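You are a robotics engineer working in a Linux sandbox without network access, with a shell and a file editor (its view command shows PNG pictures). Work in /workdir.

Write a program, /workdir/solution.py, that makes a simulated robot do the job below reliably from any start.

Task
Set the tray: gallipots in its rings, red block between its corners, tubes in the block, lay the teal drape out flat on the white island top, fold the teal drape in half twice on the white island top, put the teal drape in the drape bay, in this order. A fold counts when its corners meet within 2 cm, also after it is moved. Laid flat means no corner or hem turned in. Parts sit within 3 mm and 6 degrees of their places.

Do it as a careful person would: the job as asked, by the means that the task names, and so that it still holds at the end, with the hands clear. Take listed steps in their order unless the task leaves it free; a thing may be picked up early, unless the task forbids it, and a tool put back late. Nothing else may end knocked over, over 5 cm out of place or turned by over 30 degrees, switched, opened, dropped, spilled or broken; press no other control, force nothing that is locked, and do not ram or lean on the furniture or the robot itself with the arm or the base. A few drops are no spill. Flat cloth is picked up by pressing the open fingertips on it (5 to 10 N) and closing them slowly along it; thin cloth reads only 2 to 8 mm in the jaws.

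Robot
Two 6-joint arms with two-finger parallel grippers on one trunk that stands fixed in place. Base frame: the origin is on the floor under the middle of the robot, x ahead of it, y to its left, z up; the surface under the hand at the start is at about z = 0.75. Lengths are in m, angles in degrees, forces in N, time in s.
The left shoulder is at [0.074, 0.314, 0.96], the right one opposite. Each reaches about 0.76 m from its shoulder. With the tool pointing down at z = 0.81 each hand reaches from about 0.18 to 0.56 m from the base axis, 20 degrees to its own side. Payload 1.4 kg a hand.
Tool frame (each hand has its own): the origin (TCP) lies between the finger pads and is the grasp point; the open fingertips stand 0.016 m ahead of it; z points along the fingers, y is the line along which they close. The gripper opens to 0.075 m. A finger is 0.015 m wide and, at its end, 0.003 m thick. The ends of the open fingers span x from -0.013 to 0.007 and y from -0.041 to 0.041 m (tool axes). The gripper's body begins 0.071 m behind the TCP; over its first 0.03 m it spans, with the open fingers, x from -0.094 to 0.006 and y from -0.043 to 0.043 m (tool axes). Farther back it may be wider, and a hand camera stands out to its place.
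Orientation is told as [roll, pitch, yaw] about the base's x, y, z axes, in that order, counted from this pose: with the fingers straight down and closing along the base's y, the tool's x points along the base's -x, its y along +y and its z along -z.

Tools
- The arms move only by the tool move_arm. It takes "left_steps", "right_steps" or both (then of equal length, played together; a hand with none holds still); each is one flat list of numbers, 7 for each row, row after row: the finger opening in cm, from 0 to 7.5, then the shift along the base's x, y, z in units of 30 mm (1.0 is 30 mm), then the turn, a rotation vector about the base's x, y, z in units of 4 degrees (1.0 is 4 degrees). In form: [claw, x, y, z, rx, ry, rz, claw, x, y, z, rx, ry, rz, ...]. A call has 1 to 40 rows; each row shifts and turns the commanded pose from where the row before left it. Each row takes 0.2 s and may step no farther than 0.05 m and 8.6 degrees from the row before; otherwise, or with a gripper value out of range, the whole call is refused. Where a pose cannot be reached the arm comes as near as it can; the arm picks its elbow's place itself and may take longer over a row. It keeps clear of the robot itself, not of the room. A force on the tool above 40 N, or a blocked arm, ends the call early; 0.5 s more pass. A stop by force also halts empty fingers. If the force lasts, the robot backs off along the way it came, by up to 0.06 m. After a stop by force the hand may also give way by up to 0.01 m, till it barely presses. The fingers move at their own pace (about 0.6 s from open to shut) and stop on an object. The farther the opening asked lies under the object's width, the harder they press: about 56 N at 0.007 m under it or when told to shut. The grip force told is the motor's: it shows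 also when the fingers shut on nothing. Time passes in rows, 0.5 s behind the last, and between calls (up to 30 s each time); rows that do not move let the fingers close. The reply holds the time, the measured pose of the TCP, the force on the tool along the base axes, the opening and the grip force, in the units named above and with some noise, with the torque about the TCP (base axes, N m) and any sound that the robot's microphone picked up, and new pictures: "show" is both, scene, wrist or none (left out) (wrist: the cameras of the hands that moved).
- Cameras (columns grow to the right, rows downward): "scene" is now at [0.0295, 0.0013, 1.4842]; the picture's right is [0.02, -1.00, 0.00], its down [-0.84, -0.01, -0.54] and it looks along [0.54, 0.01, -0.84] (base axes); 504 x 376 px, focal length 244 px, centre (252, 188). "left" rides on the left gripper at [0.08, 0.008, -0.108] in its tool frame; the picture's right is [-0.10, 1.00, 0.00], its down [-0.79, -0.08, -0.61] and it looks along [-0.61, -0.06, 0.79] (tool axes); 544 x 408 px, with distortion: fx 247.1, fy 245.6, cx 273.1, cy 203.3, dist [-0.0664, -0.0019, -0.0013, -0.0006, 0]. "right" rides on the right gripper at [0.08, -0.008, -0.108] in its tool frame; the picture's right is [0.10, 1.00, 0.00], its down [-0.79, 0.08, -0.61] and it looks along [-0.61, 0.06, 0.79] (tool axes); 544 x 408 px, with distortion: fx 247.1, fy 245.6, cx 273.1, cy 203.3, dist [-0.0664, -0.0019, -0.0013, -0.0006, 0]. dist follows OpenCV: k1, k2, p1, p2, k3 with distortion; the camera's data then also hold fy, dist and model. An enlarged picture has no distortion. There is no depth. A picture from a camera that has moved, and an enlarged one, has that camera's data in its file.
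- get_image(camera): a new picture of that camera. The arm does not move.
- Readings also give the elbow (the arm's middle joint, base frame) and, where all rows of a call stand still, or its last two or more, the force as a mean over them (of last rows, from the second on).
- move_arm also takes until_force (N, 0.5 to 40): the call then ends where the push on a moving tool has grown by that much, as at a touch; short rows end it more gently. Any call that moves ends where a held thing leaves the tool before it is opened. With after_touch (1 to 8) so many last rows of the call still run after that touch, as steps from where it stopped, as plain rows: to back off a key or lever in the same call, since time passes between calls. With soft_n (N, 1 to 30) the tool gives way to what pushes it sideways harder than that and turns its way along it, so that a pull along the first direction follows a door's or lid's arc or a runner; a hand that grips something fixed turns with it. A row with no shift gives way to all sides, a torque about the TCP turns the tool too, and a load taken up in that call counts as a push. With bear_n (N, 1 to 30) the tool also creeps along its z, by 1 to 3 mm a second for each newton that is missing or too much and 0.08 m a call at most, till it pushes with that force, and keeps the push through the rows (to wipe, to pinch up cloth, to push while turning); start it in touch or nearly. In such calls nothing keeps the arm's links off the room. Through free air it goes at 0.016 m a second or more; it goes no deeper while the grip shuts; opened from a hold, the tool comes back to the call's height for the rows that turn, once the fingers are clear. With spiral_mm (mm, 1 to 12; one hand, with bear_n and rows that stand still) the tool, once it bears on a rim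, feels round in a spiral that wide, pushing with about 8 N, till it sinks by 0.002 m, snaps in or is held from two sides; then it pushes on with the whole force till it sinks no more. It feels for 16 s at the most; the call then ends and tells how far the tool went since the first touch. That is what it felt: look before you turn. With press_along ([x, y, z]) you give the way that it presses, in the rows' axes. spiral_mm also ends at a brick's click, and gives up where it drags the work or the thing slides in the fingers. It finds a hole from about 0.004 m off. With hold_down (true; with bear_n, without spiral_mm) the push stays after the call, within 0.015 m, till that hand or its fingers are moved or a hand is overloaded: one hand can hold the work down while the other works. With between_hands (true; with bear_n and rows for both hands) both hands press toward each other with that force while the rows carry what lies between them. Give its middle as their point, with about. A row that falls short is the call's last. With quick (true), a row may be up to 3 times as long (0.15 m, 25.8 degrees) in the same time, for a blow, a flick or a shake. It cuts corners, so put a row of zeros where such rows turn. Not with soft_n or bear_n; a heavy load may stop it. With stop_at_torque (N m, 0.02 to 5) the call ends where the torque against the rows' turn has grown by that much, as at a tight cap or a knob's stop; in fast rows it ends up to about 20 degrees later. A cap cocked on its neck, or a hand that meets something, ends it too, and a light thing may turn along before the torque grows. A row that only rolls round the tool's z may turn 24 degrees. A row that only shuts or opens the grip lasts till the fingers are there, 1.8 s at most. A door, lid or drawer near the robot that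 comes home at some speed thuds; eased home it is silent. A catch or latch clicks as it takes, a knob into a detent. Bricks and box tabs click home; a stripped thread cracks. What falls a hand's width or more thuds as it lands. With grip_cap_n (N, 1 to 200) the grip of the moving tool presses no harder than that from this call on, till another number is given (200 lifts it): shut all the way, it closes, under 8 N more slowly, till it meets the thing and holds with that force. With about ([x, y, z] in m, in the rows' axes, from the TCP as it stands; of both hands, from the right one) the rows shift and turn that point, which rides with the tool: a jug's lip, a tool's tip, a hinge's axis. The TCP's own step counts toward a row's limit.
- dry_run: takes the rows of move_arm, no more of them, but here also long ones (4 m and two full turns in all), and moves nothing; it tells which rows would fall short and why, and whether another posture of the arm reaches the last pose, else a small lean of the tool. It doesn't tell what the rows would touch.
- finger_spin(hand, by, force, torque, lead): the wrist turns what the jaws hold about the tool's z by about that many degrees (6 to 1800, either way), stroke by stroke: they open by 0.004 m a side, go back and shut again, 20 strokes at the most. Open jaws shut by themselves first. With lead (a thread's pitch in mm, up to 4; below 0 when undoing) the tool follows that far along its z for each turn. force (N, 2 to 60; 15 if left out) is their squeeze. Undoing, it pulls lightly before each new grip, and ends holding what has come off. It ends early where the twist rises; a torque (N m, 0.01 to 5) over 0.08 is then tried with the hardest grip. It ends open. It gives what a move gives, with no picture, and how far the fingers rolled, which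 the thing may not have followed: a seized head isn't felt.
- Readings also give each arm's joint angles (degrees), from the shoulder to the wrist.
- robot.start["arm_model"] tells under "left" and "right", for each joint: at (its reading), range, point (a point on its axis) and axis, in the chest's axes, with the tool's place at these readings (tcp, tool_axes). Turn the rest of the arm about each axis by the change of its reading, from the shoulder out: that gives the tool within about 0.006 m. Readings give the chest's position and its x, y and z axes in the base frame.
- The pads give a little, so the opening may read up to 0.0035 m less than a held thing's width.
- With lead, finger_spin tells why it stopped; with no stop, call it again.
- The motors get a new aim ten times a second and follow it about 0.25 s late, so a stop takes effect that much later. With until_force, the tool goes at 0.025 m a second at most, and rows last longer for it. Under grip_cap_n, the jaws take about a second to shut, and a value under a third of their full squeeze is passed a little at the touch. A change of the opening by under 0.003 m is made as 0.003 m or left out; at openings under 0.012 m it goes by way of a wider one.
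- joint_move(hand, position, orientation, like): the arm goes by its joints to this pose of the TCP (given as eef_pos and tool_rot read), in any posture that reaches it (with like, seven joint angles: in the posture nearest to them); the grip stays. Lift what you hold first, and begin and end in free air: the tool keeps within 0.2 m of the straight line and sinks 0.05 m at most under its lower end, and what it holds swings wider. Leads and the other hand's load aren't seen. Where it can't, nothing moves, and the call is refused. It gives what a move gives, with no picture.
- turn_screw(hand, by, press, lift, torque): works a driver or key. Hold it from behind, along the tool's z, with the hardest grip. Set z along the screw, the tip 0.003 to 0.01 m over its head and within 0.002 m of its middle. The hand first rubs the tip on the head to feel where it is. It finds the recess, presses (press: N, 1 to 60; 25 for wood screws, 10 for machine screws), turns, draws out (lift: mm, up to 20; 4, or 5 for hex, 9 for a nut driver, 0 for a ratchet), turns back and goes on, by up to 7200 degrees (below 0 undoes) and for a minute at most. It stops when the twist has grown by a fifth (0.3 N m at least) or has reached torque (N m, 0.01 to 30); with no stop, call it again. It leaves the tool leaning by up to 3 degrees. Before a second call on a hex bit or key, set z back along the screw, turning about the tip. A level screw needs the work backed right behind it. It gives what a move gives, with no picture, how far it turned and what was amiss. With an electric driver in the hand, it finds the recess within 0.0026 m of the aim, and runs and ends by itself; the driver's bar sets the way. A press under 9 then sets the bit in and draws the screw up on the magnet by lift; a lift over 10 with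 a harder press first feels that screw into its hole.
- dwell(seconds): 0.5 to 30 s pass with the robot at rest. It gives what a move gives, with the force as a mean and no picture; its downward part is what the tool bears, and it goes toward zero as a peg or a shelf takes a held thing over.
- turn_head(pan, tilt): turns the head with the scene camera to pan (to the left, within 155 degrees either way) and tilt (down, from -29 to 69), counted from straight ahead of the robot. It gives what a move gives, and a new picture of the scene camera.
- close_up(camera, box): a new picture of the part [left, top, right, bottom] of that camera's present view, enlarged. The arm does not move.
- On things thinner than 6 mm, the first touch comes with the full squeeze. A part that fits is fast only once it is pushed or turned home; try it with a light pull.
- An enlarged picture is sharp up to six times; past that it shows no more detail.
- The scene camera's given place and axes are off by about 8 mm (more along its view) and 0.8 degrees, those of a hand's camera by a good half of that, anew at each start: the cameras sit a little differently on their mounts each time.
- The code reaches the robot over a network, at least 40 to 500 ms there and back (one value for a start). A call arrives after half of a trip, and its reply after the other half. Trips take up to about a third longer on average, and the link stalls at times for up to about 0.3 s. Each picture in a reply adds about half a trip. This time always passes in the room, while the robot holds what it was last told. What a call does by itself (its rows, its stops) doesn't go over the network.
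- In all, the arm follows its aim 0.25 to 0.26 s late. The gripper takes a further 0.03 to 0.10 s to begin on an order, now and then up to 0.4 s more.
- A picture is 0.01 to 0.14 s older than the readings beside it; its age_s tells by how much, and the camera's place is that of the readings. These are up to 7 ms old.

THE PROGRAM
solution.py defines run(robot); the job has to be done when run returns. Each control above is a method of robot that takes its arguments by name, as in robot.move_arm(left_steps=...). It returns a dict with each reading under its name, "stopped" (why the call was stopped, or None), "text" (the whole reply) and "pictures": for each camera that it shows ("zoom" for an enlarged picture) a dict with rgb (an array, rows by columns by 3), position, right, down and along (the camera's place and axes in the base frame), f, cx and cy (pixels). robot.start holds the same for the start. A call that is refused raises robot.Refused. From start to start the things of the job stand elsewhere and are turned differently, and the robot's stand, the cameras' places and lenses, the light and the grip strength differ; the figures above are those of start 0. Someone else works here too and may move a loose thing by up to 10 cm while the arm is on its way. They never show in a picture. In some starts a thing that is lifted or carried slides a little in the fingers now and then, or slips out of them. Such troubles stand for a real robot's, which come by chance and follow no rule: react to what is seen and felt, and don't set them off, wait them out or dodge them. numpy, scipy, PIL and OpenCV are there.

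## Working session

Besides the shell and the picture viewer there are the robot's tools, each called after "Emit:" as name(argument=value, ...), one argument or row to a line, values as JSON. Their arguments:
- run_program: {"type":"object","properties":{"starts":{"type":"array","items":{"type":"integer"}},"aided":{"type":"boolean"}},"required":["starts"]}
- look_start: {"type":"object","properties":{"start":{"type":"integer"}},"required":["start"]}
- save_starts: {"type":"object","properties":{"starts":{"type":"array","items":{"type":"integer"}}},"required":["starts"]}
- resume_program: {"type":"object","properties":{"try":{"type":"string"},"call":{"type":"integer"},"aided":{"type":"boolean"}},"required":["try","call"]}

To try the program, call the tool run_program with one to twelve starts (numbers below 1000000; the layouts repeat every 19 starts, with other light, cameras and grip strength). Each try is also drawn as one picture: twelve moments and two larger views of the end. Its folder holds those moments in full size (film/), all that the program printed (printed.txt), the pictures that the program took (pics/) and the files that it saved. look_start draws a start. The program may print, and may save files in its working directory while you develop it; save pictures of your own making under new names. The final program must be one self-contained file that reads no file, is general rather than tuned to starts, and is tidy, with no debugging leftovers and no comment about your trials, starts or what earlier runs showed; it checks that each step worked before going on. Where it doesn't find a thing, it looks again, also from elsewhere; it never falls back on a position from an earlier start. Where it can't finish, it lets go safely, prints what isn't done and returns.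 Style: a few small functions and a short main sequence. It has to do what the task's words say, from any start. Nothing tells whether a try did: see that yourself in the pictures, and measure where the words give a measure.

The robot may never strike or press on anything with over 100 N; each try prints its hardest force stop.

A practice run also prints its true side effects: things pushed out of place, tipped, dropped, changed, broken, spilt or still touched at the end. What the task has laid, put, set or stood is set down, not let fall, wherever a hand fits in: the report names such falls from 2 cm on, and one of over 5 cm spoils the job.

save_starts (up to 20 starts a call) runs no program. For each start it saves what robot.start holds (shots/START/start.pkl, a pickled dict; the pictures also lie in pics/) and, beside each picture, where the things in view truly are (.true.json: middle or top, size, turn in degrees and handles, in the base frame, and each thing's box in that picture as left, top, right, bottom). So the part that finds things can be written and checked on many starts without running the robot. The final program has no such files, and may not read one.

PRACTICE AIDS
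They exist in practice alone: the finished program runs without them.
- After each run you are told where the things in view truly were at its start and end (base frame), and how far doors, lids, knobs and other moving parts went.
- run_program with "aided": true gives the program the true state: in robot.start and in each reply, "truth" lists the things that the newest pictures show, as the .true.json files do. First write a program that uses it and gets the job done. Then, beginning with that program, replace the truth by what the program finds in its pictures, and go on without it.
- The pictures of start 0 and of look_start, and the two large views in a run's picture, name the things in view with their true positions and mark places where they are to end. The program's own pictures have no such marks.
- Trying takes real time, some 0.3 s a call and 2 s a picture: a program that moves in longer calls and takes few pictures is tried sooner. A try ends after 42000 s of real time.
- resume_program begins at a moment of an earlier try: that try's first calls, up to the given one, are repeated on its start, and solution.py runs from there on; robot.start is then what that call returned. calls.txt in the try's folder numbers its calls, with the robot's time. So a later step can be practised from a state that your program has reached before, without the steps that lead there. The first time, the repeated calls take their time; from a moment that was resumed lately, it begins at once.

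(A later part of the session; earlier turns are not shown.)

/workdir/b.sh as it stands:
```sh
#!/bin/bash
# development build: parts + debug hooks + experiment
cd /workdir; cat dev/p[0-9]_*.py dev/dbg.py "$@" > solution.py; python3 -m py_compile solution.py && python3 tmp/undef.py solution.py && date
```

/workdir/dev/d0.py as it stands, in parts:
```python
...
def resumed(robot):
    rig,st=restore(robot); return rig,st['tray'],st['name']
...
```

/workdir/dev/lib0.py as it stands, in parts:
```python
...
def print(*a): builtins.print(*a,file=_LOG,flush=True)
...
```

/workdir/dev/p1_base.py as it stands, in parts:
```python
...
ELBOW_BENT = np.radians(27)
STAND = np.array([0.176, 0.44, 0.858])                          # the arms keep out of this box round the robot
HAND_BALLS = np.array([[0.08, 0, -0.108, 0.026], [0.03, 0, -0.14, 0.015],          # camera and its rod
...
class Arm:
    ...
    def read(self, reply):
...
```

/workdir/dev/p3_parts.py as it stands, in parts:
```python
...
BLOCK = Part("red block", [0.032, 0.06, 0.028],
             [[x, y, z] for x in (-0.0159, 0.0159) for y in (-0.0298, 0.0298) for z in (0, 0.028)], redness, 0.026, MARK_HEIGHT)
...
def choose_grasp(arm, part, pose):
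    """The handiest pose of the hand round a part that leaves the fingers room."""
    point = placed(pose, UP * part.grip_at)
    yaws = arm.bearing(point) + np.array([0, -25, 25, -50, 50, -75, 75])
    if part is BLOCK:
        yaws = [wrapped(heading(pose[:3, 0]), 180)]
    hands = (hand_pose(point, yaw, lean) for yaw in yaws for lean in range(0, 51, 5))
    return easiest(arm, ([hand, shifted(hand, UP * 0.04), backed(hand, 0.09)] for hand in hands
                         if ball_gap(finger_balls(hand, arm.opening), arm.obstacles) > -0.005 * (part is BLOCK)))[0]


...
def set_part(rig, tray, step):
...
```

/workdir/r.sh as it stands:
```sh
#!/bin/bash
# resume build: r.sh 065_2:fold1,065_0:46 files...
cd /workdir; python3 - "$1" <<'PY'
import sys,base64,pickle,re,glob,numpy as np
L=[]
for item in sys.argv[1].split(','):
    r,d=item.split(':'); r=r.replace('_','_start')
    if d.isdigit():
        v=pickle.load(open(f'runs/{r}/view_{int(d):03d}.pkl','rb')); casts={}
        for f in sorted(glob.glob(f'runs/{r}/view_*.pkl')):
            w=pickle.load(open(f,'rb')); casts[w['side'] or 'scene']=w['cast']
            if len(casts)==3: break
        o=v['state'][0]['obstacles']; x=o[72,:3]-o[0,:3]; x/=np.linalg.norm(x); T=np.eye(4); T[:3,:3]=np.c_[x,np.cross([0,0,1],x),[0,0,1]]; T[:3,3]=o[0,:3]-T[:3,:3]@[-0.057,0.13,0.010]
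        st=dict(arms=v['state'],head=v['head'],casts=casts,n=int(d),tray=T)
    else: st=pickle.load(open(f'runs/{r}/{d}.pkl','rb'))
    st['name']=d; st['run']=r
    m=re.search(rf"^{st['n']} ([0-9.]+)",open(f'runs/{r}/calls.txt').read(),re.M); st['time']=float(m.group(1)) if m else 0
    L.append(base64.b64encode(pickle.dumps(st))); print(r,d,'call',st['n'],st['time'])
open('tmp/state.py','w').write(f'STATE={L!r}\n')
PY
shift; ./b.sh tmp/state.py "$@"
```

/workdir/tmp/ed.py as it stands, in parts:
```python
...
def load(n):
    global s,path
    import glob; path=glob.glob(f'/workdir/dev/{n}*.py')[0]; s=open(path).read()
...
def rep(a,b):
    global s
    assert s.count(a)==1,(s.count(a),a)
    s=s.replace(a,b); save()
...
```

```bash
cd /workdir && cat dev/p4_drape_sight.py dev/p6_main.py; cat dev/e44.py dev/e47.py; cat tmp/ed.py
```

```text
# ---------------------------------------------------------------- seeing the drape

CLOTH = TOP + 0.002                # height of the drape's hems
DRAPE = np.array([0.412, 0.353])    # its length and width
STRIP = np.array([0.362, 0.199])    # the same once it is folded and turned


def teal_mask(view):
    """The drape's pixels, with those that its sheen makes pale."""
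    red, green, blue = colours(view)
    hue, strength = (blue < 1.12 * green) & (blue > red), (green - red - 4) / (green + red + 1)
    _, labels = cv2.connectedComponents((hue & (strength > 0.075)).astype(np.uint8))
    sure = np.bincount(labels[hue & (strength > 0.22)], minlength=labels.max() + 1)
    return (sure > np.maximum(20, 0.02 * np.bincount(labels.ravel())))[labels] & (labels > 0)


def teal_outline(view, z=CLOTH):
    """Points along the drape's outline, where it shows against something light."""
    mask = teal_mask(view)
    if mask.sum() < 100:
        return np.zeros((0, 3))
    pixels = outline(view, mask, view.rgb[..., 0])
    lightest = cv2.dilate(colours(view)[0], np.ones((17, 17)))[tuple(np.round(pixels).astype(int).T[::-1])]
    return view.on_level(pixels[lightest > 1.3 * np.median(view.rgb[..., 0][mask]) + 15], z)


def flat_points(points):
    return np.asarray(points, np.float32)[:, :2].copy()


def picture_drape(rig):
    """An enlarged picture of the drape from the head, and the drape's outline in it."""
    for view in head_views(rig):
        patches = [view.on_level(pixels_of(blob), CLOTH) for blob in blobs(teal_mask(view), 300)]
        patch = next((patch for patch in patches if np.linalg.norm(patch.mean(0)[:2]) < 0.85), None)
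        if patch is not None and view.shows(view.project(patch)).all():
            hull = cv2.convexHull(flat_points(patch))
            close = rig.zoom(np.vstack([patch + [0.03, 0.03, 0], patch - [0.03, 0.03, 0]]))
            points = teal_outline(close)
            points = points[[cv2.pointPolygonTest(hull, point, True) > -0.015 for point in flat_points(points)]]
            if len(points) > 100:
                return close, points
    raise Failed("the drape was not found")


def survey_drape(rig):
    return picture_drape(rig)[1]


def near_hem(points):
    """The left and right ends of the widest side that faces the robot and is about straight."""
    hull = cv2.approxPolyDP(cv2.convexHull(flat_points(points)), 0.005, True)[:, 0]
    hull = np.c_[hull, np.full(len(hull), CLOTH)]
    sides = [(a, b) for a in hull for b in hull
             if a[1] > b[1] and ((a - hull) @ np.cross(unit(a - b), UP)).max() < 0.022]
    return max(sides, key=lambda side: side[0][1] - side[1][1])


def four_corners(points):
    """The corners of an outline: near left, near right, far right and far left."""
    yaw = wrapped(cv2.minAreaRect(flat_points(points))[2], 90)
    return np.array([points[(points @ toward(yaw + angle)).argmax()] for angle in (135, 225, 315, 45)])


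def side_lengths(corners):
    return np.linalg.norm(corners - np.roll(corners, -1, axis=0), axis=1)


def sight_corner(points, guess, along, inward, doubt):
    """The corner of an outline, near the guess, from which its sides run these two ways; or None."""
    near = points[np.linalg.norm((points - guess)[:, :2], axis=1) < doubt + 0.015]
    if not len(near):
        return None
    tip = corner = near[(near @ (along + inward)).argmin()]
    for way, across in ((along, inward), (inward, along)):
        run, aside = (points - tip) @ way, (points - tip) @ across
        aside = aside[(np.abs(run - 0.02) < 0.011) & (np.abs(aside + 0.4 * run) < run)]
        if len(aside) < 3:
            return None
        corner = corner + across * np.median(aside)
    return corner if apart(corner, guess) < doubt else None


def sight_hem(points, guess, inward, doubt=0.03):
    """The point of an outline that lies straight in or out from the guess; or None."""
    depth, aside = (points - guess) @ inward, (points - guess) @ np.cross(UP, inward)
    depth = depth[(np.abs(aside) < 0.025) & (np.abs(depth) < doubt)]
    return guess + inward * np.median(depth) if len(depth) >= 6 else None


def has_size(points, sides, play):
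    """Whether an outline is a rectangle with these sides, ahead and across, so that nothing is turned in or out."""
    corners = four_corners(points)
    polygon = flat_points(corners)
    astray = np.percentile([abs(cv2.pointPolygonTest(polygon, point, True)) for point in flat_points(points)], 99)
    log('NOTE size', ((side_lengths(corners) - np.tile(sides[::-1], 2)) * 1000).round(), round(astray * 1000))
    return max(*np.abs(side_lengths(corners) - np.tile(sides[::-1], 2)), astray) < play


def blunt_corners(points):
    """Tells for each corner whether its tip is turned in."""
    corners = four_corners(points)
    return [np.ptp(points[(points - corner) @ way < 0.006] @ np.cross(UP, way)) > 0.0185
            for corner, way in zip(corners, unit(corners.mean(0) - corners))]


def turned_hem(view, corners):
    """Points where the upper half of the folded drape has an edge well short of the far side."""
    back = unit([1, 1, -1, -1] @ corners)
    grid = np.linspace(corners[3], corners[2], 300)[12:-12] + np.arange(0.025, 0.095, 0.001)[:, None, None] * back
    shade = cv2.blur(np.log(view.sample(colours(view)[1], grid) + 10), (7, 1))
    edges = np.abs(shade[3:] - shade[:-3]) > 0.1
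    return grid[3:][edges & (edges.any(0).sum() > 20)]


# ---------------------------------------------------------------- the job

def set_down(rig):
    holding = [arm for arm in rig.arms if arm.opening == 0 and arm.width > EMPTY]
    if holding:
        rig.move({arm: [shifted(arm.pose, UP * min(0, TOP + 0.028 - arm.point[2]))] for arm in holding}, 0.06, until_force=15)
        rig.grip(holding, min(OPEN, holding[0].width + 0.04), 2)


def clear_hands(rig):
    """Sets down whatever the hands hold, and takes them clear."""
    for step in (lambda: set_down(rig), lambda: withdraw(rig, rig.right), lambda: withdraw(rig, rig.left)):
        try:
            step()
        except (Failed, rig.robot.Refused):
            for arm in rig.arms:
                arm.aim = arm.angles


JOB = [("set the tray", set_tray), ("lay the drape out flat", lay_flat), ("fold the drape in half", fold_once),
       ("turn it for the second fold", turn_strip), ("fold it in half again", fold_again), ("put the drape in its bay", stow)]


def attempt(rig, tray, step):
    """Takes a step, and begins it anew with clear hands if something gets away."""
    for _ in range(2):
        try:
            return step(rig, tray)
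        except Slipped:
            log('NOTE key RETRY', sys.exc_info()[1])
            clear_hands(rig)
    return step(rig, tray)


def run(robot):
    rig, to_do = Rig(robot), list(JOB)
    try:
        tray = get_bearings(rig)
        while to_do:
            attempt(rig, tray, to_do[0][1])
            log(stage(rig, tray, to_do[0][1].__name__))
            del to_do[0]
    except (Failed, robot.Refused) as trouble:
        log(failed())
        clear_hands(rig)
        print(f"Stopped because {trouble}. Not done: {', '.join(name for name, _ in to_do)}.")
@guarded
def run(robot):
    log('NOTE key V',len(P)); main(robot)
P['play']=0.04
@guarded
def run(robot):
    rig,tray,name=resumed(robot); chain(rig,tray,*[fold_once,turn_strip,fold_again,stow][['lay_flat','fold_once','turned','fold_again'].index(name):3])
import re
def load(n):
    global s,path
    import glob; path=glob.glob(f'/workdir/dev/{n}*.py')[0]; s=open(path).read()
def save(): open(path,'w').write(s)
def rep(a,b):
    global s
    assert s.count(a)==1,(s.count(a),a)
    s=s.replace(a,b); save()
def cut(name,new=''):
    global s
    m=re.search(rf'^def {name}\(.*?(?=^[^\s]|\Z)',s[:],re.S|re.M); s=s[:m.start()]+(new.strip('\n')+'\n\n\n' if new else '')+s[m.end():]; save()
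```

```bash
cd /workdir && sed -n 265,312p dev/p5_drape.py
```

```text
# ---------------------------------------------------------------- sliding the drape under the fingertips

def touch_cloth(rig, arm, point, force, opening=0.012, yaw=None, lean=0, roll=0):
    """Presses the fingertips on the cloth, rolled away from the shoulder by so much, and returns the hand's place."""
    tip, bearing = level(point, CLOTH), arm.bearing(point)
    hold = Hold(arm, tip, toward(bearing + 90), 0, toward(bearing), 0 if yaw is None else yaw - bearing, lean)
    pose = hold.pose(tip, *hold.ease([tip, tip + UP * 0.04], roll, rig.hull_beside(arm), [roll], force))
    arm.opening = opening
    rig.travel({arm: shifted(pose, UP * 0.04)})
    rig.feel_top(arm, pose, force)
    return hold


def lift_fingers(rig, holds):
    carry(rig, {hold: hold.tip + np.outer([0.012, 0.045], UP) for hold in holds}, speed=0.08)


def slide_cloth(rig, arm, point, shift):
    """Presses the fingertips on the cloth and slides it along."""
    hold = touch_cloth(rig, arm, point, 5)
    end, way = hold.tip + shift, unit(shift)
    for lead in (0, 1, 1):
        short = (end - hold.tip) @ way
        if short > 0.002:
            carry(rig, {hold: [end + way * short * lead]}, speed=0.04, push=5 * (0.5 * way - UP))
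    lift_fingers(rig, [hold])


# ---------------------------------------------------------------- spreading, folding and stowing the drape

def within_reach(rig):
    """The ends of the drape's near hem, after they have been pushed clear of the robot."""
    for _ in range(3):
        left, right = near_hem(survey_drape(rig))
        across = unit(left - right)
        ends = [(rig.left, left, -across), (rig.right, right, across)]
        close = [(arm, end, along) for arm, end, along in ends if end[0] < 0.258]
        for arm, end, along in close:
            slide_cloth(rig, arm, end + np.cross(across, UP) * 0.05 + along * 0.05, toward(0) * (0.28 - end[0]))
            rest(rig, [arm])
        if not close:
            return left, right
    raise Failed("the drape's hem lies too near the robot")


def spread(rig, tray):
    """Lifts the drape by its near hem till it hangs free, swings it out and lays it down towards the robot."""
    left, right = within_reach(rig)
```

```bash
cd /workdir && python3 - <<'E'
exec(open('tmp/ed.py').read())
load('p1')
rep("STAND = np.array([0.176, 0.44, 0.858])                          #","STAND = np.array([0.176, 0.44, 0.853])                         #")
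load('p3')
rep("for lean in range(0, 51, 5))","for lean in np.arange(0, 51, 2.5 if part is BLOCK else 5))")
E
cat > dev/e48.py <<'E'
@guarded
def run(robot):
    rig,tray,name=resumed(robot)
    for step in range(int(name[-1])+1,5): set_part(rig,tray,step)
E
./r.sh 132_128:part1 dev/d0.py dev/e48.py; cat dev/dbg.py | head -120
```

```text
132_start128 part1 call 84 128.3
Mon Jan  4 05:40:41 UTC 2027

# ---- development only
import builtins, pickle, time, sys
np.set_printoptions(precision=4,suppress=True,linewidth=200)
_LOG=open("log.txt","w")
def log(*a):
    if a[0] is not None: builtins.print(*a,file=_LOG,flush=True)
QUALITY=[]
def quality(spare): QUALITY[:] = np.round(spare).astype(int).tolist()
TRUTH={}
_call=Rig.call
_N=[0]
_T=[time.process_time()]
def call(self,tool,**kw):
    cpu=time.process_time()-_T[0]
    r=_call(self,tool,**kw); _N[0]+=1; _T[0]=time.process_time()
    if r.get('truth'):
        names={t['name'] for t in r['truth']}
        for n in names: TRUTH[n]=[t for t in r['truth'] if t['name']==n]
    s=f"#{_N[0]} {tool} t={r.get('time')}"+(f" cpu={cpu:.1f}" if cpu>1 else '')
    for a in self.arms:
        if a.side+'_steps' in kw:
            e=''
            if hasattr(a,'goal'): e='err '+str(((a.forward(a.angles)[0]-a.forward(a.goal)[0])[:3,3]*1000).round(1))+str(np.degrees(a.angles-a.goal).round(1))
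            s+=f" | {a.side[0]} n={len(kw[a.side+'_steps'])//7} at {a.point} {e} F{a.force} w={a.width} g={r[a.side+'_grasp_force']}"
    s+=' '+str({k:v for k,v in kw.items() if not k.endswith('_steps')} or '')
    extra=[l for l in r['text'].split('\n') if not l.startswith(('time','left_','right_','chest','head','left joints','right joints')) and 'times; it has' not in l]
    log(s,*extra)
    return r
Rig.call=call
_view=Rig.view
VIEWS=[]
def view(self,picture,arm=None):
    v=_view(self,picture,arm); v.n=_N[0]
    pickle.dump(dict(n=_N[0],picture={k:x for k,x in picture.items()},pose=v.pose,side=arm and arm.side,tool=arm.pose if arm else None,width=arm.width if arm else None,arms=[a.pose for a in self.arms],state=[{k:x for k,x in a.__dict__.items()} for a in self.arms],head=self.head_errors,cast=self.casts[arm.side if arm else 'scene'],truth=dict(TRUTH)),open(f'view_{_N[0]:03d}.pkl','wb'))
    return v
Rig.view=view
def dump(rig,name,**extra):
    pickle.dump(dict(arms=[{k:v for k,v in a.__dict__.items()} for a in rig.arms],head=rig.head_errors,casts=rig.casts,eyes=[(rig.eyes[a][0].pose,rig.eyes[a][0].lens,rig.eyes[a][0].dist,rig.eyes[a][0].size,rig.eyes[a][1]) for a in rig.arms],n=_N[0],**extra),open(name+'.pkl','wb'))
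    log('DUMP',name,'at call',_N[0])
def drape_truth(rig):
    t=TRUTH.get('teal drape')
    if t: log('DRAPE',{k:v for k,v in t[0].items() if k not in('name','corners')}); return np.array(t[0]['own_corners'])

def restore(robot):
    import base64
    sts=[pickle.loads(base64.b64decode(x)) for x in STATE]
    st=min(sts,key=lambda st:sum(np.abs(np.radians(robot.start[d['side']+'_joint angles'])[JOINTS]-d['angles']).sum() for d in st['arms'])+abs(st['time']-robot.start['time'])*(0.01 if st['time'] else 0))
    rig=Rig.__new__(Rig); rig.robot=robot; rig.arms=[]
    for d in st['arms']:
        a=Arm.__new__(Arm); a.obstacles=np.zeros((0,4)); a.__dict__.update(d); rig.arms.append(a)
    rig.left,rig.right=rig.arms; rig.head_errors=st['head']; _N[0]=st['n']
    rig.casts=st.get('casts') or {c:np.ones(3) for c in('scene','left','right')}
    rig.eyes={}
    for a,e in zip(rig.arms,st.get('eyes',[None,None])):
        if e is None: rig.eyes[a]=(rig.look(a),a.pose); continue
        v=View.__new__(View); v.pose,v.lens,v.dist,v.size=e[:4]; rig.eyes[a]=(v,e[4])
    rig.look()
    return rig,st
def corners(rig=None):
    if not TRUTH: return np.zeros((4,3))
    if rig: rig.look()
    t=TRUTH['teal drape'][0]; c=np.array(t['own_corners'])
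    log('DRAPE',(c[:,:3]*1000).round().astype(int).tolist(),{k:v for k,v in t.items() if k not in('name','corners','own_corners','box','centre','size')})
    return c
def snap(rig,pts=None):
    c=corners(rig) if pts is None else pts
    m=np.array(TRUTH['teal drape'][0]['centre']); pts=np.vstack([c,m])
    return rig.zoom(np.vstack([pts+[0.06,0.06,0],pts-[0.06,0.06,0]]))

_clear=Rig.clearance
def clearance(self,aims):
    c=_clear(self,aims)
    if c<0.03: log('NOTE key clearance',round(c,3))
    for a,L in aims.items():
        ob=min(ball_gap(a.hull(q+a.offsets),a.obstacles[a.obstacles[:,2]>TOP+0.015]) for q in L)
        if ob<0.004: log('NOTE key obstacle',a.side[0],round(ob,3),_N[0]+1)
    return c
Rig.clearance=clearance
def again(rig,hold,free):
    v=rig.look(hold.arm); log('PEEKF',v.n)
    c=sight_corner(teal_outline(v), free[hold], hold.along, -hold.inward, 0.03)
    return None if c is None else mm((c-free[hold])[:2])
```

Emit:
resume_program(
  try="132_start128",
  call=84,
)

```text
start 128: the program ran to its end; ended at 300 s after 130 calls; force stops 0; side effects: none; picture: runs/133_start128/film.png
truly, at the start (base frame, m): steel gallipot middle [0.297, 0.261, 0.765], turned -72.0 degrees; steel gallipot middle [0.381, 0.255, 0.765], turned 105.0 degrees; red tube block middle [0.491, 0.275, 0.764], turned -83.0 degrees; flushing tube middle [0.564, 0.294, 0.794], turned -93.0 degrees; flushing tube middle [0.608, 0.292, 0.794], turned -93.0 degrees; teal drape middle [0.379, -0.332, 0.756], its own corners [[0.26, -0.202, 0.751], [0.279, -0.554, 0.751], [0.473, -0.445, 0.751], [0.458, -0.109, 0.751]], 47% lying open; white island top top [0.475, -0.265, 0.75], turned -90.0 degrees; drape bay top [0.486, 0.08, 0.754], turned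 -90.0 degrees; transfer tray middle [0.428, 0.08, 0.76], turned -90.0 degrees; island labels drawer middle [0.36, 0.015, 0.617], slid to 0.0 (shut 0.0, open 0.361); white tube stand middle [0.586, 0.293, 0.763], turned -93.0 degrees
truly, at the end (base frame, m): steel gallipot middle [0.301, 0.098, 0.769], turned -63.0 degrees; steel gallipot middle [0.299, 0.169, 0.769], turned 112.0 degrees; red tube block middle [0.301, 0.005, 0.768], turned -90.0 degrees; flushing tube middle [0.302, -0.01, 0.799], turned -146.0 degrees; flushing tube middle [0.301, 0.022, 0.799], turned -144.0 degrees; teal drape middle [0.379, -0.332, 0.756], its own corners [[0.26, -0.202, 0.751], [0.279, -0.554, 0.751], [0.473, -0.445, 0.751], [0.458, -0.109, 0.751]], 47% lying open; white island top top [0.475, -0.265, 0.75], turned -90.0 degrees; drape bay top [0.486, 0.08, 0.754], turned -90.0 degrees; island denuding drawer middle [0.36, -0.595, 0.617], slid to 0.0 (shut 0.0, open 0.361)
truly, parts that move: island labels drawer slides from 0 (shut) to 361 (open) mm: 0 at the start, 0 to 0 on the way, 0 at the end; island denuding drawer slides from 0 (shut) to 361 (open) mm: 0 at the start, 0 to 0 on the way, 0 at the end; island tissue drawer slides from 0 (shut) to 361 (open) mm: 0 at the start, 0 to 0 on the way, 0 at the end
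```

```bash
cd /workdir; cat tmp/dev.py; sed -n 120,260p dev/dbg.py; cat dev/d0.py | head -150
```

```text
import sys,glob,pickle,numpy as np,cv2
np.set_printoptions(precision=4,suppress=True,linewidth=200)
src=''.join(open(f).read() for f in sorted(glob.glob('/workdir/dev/p[0-9]_*.py')))
exec(compile(src,'sol','exec'),globals())
def lv(run,n,true=True):
    d=pickle.load(open(f'/workdir/runs/{run}/view_{n:03d}.pkl','rb'))
    v=View(d['picture'],lambda c:d['pose'],d.get('cast',np.ones(3))); v.d=d
    return v
def bgr(v): return np.clip(v.rgb[...,::-1],0,255).astype(np.uint8).copy()
def tile(ims,cols,out='/workdir/tmp/m.png'):
    h=max(i.shape[0] for i in ims); w=max(i.shape[1] for i in ims); rows=-(-len(ims)//cols)
    M=np.zeros((rows*h,cols*w,3),np.uint8)
    for k,im in enumerate(ims):
        if im.ndim==2: im=np.dstack([im]*3)
        r,c=divmod(k,cols); M[r*h:r*h+im.shape[0],c*w:c*w+im.shape[1]]=im
    cv2.imwrite(out,M)
def dots(im,px,col=(0,0,255),sc=1,r=0):
    for p in np.reshape(px,(-1,2)):
        q=(p+0.5)*sc-0.5
        if r: cv2.circle(im,(int(round(q[0])),int(round(q[1]))),r,col,1)
        elif 0<=round(q[1])<im.shape[0] and 0<=round(q[0])<im.shape[1]: im[int(round(q[1])),int(round(q[0]))]=col
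    return im

def mkarm(d):
    d=dict(obstacles=np.zeros((0,4)))|d
    a=Arm.__new__(Arm); a.__dict__.update(d); return a
def arm_of(v): return mkarm(v.d['state'][0 if v.d['side']=='left' else 1])
def views(run): return sorted(int(f.split('_')[-1][:-4]) for f in glob.glob(f'/workdir/runs/{run}/view_*.pkl'))
FREE=[None]; BOX=[None]; P={}
def V(name,default): return P.get(name,default)
NAMES={GALLIPOT:'steel gallipot',BLOCK:'red tube block',TUBE:'flushing tube'}
def check(part,tray,pose):
    if not TRUTH: return
    O=level(np.array(TRUTH['transfer tray'][0]['centre'])+[-0.1277,-0.0012,0],FLOOR); c=placed(np.linalg.inv(tray)@pose,UP*part.size[2]/2)
    if part is TUBE: O=np.array(TRUTH['red tube block'][0]['centre'])-UP*0.014-CORNERS
    t=min(TRUTH[NAMES[part]],key=lambda t:np.linalg.norm(t['centre']-O-c))
    log('NOTE    true-est',((t['centre']-O-c)*1000).round(1),'tilt',t['tilt'])
def failed():
    import traceback; e=sys.exc_info()[1]; log('NOTE FAILED',repr(e),[(fr.name,fr.lineno) for fr in traceback.extract_tb(e.__traceback__)])
def guarded(f):
    def run(robot):
        try: f(robot)
        except Exception: failed()
    return run
def mm(v): return (np.asarray(v)*1000).round().astype(int).tolist()
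FOUR=((0,3),(1,3),(2,3)); TWO=((0,3),(1,2))
def pairs(rig,name,ps=TWO):
    if not TRUTH: return
    c=corners(rig); log('NOTE',name,[mm(c[a]-c[b]) for a,b in ps],'max',int(1000*max(np.linalg.norm(c[a]-c[b]) for a,b in (ps if len(ps)==2 else [(i,j) for i in range(4) for j in range(i)]))))
def note_free(hold,corner,free):
    if not TRUTH: return
    c=np.array(TRUTH['teal drape'][0]['own_corners']); true=c[np.linalg.norm(c-free[hold],axis=1).argmin()]
    log('NOTE free',hold.arm.side,None if corner is None else (mm((corner-free[hold])[:2]),mm((corner-true)[:2])))
def note_release(rig,ends):
    if TRUTH: corners(rig)
    f=FREE[0]; FREE[0]=None
    if BOX[0] is not None: log('PEEKM', rig.zoom(BOX[0]).n); log('PEEKR', rig.look(rig.right).n)
    log('NOTE release',[(mm(h.tip-(f[h] if f else 0)),'took',mm([h.taken,h.reach]),'z',h.arm.pose[:3,2].round(2).tolist(),'y',h.arm.pose[:3,1].round(2).tolist()) for h in ends])
def peek(rig,arm):
    if TRUTH: log('PEEKW',rig.zoom(placed(arm.pose,[[0,0.06,0.05],[0,-0.06,0.05],[0,0,-0.03]]),arm).n)
def hang(rig):
    if TRUTH:
        c=corners(rig); m=c[:2].mean(0); log('NOTE key hang',mm(c[:2,2]-TOP),'C',mm(c[2]-level(c[1],TOP)),'D',mm(c[3]-level(c[0],TOP))); log('PEEKH',_N[0])
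def stage(rig,tray,name):
    name='turned' if name=='turn_strip' else name
    ps=dict(lay_flat=((0,1),(3,2)),fold_once=TWO,turned=TWO,fold_again=FOUR,fold_strip=FOUR,stow=FOUR).get(name)
    if ps:
        if name=='stow': survey_drape(rig)
        if name!='lay_flat': log('PEEK',_N[0])
        pairs(None,name,ps)
    dump(rig,name,tray=tray)
def set_tubes(rig,tray):
    for arm in rig.arms: arm.obstacles = np.vstack([rim_balls(tray), *(part.balls(tray @ frame(place)) for part, place in PLACES)]) + [0, 0, 0, 0.003]
def resumed(robot):
    rig,st=restore(robot); return rig,st['tray'],st['name']
def chain(rig,tray,*steps):
    for f in steps: f(rig,tray); stage(rig,tray,f.__name__)
LAYOUTS={0: [0.434, -0.245], 1: [0.413, -0.225], 2: [0.353, -0.274], 3: [0.429, -0.178], 4: [0.443, -0.259], 5: [0.461, -0.187], 6: [0.432, -0.176], 7: [0.428, -0.198], 8: [0.418, -0.247], 9: [0.462, -0.344], 10: [0.485, -0.261], 11: [0.469, -0.171], 12: [0.436, -0.18], 13: [0.36, -0.146], 14: [0.379, -0.332], 15: [0.414, -0.339], 16: [0.407, -0.274], 17: [0.376, -0.252], 18: [0.411, -0.253]}
def layout(robot):
    c=np.array([t for t in robot.start['truth'] if t['name']=='teal drape'][0]['centre'][:2])
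    return min(LAYOUTS,key=lambda k:np.linalg.norm(c-LAYOUTS[k]))
main=run; run=guarded(main)
```

```bash
cd /workdir && ls shots | head -30; ls shots/0 shots/0/pics; python3 -c "
import json,glob
f=glob.glob('shots/0/pics/*scene*.true.json')[0]
print(json.dumps(json.load(open(f)))[:1500])"; nproc
```

```text
0
1
10
11
12
13
14
15
16
17
18
2
3
4
5
6
7
8
9
shots/0:
pics
start.pkl

shots/0/pics:
000_left.json
000_left.png
000_left.true.json
000_right.json
000_right.png
000_right.true.json
000_scene.json
000_scene.png
000_scene.true.json
{"time_s": 0.0, "things": [{"name": "steel gallipot", "centre": [0.287, 0.375, 0.765], "size": [0.042, 0.042, 0.03], "yaw": -32.0, "tilt": 0, "foot_top_z": [0.75, 0.78], "box": [122, 235, 140, 251]}, {"name": "steel gallipot", "centre": [0.36, 0.375, 0.765], "size": [0.042, 0.042, 0.03], "yaw": -90.0, "tilt": 0, "foot_top_z": [0.75, 0.78], "box": [129, 213, 146, 229]}, {"name": "red tube block", "centre": [0.425, 0.362, 0.764], "size": [0.06, 0.032, 0.028], "yaw": -100.0, "tilt": 0, "foot_top_z": [0.75, 0.778], "box": [135, 196, 159, 211]}, {"name": "flushing tube", "centre": [0.519, 0.37, 0.794], "size": [0.018, 0.018, 0.08], "yaw": -107.0, "tilt": 0, "foot_top_z": [0.754, 0.834], "box": [142, 168, 153, 181]}, {"name": "flushing tube", "centre": [0.561, 0.357, 0.794], "size": [0.018, 0.018, 0.08], "yaw": -107.0, "tilt": 0, "foot_top_z": [0.754, 0.834], "box": [149, 158, 159, 172]}, {"name": "teal drape", "centre": [0.434, -0.245, 0.756], "corners": [[0.354, -0.088, 0.751], [0.28, -0.433, 0.751], [0.496, -0.38, 0.751], [0.569, -0.05, 0.751]], "top_z": 0.772, "own_corners": [[0.354, -0.088, 0.751], [0.28, -0.433, 0.751], [0.496, -0.38, 0.751], [0.569, -0.05, 0.751]], "lies_open": 0.48, "box": [280, 173, 393, 252]}, {"name": "white island top",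 "top": [0.475, -0.165, 0.75], "size": [1.21, 0.53], "yaw": -90.0}, {"name": "drape bay", "top": [0.486, 0.18, 0.754], "size": [0.25, 0.244], "yaw": -90.0}, {"name": "transfer tray", "centre": [0.428, 0.18, 0.76], "size": [0.26, 0.37, 0.0
2
```

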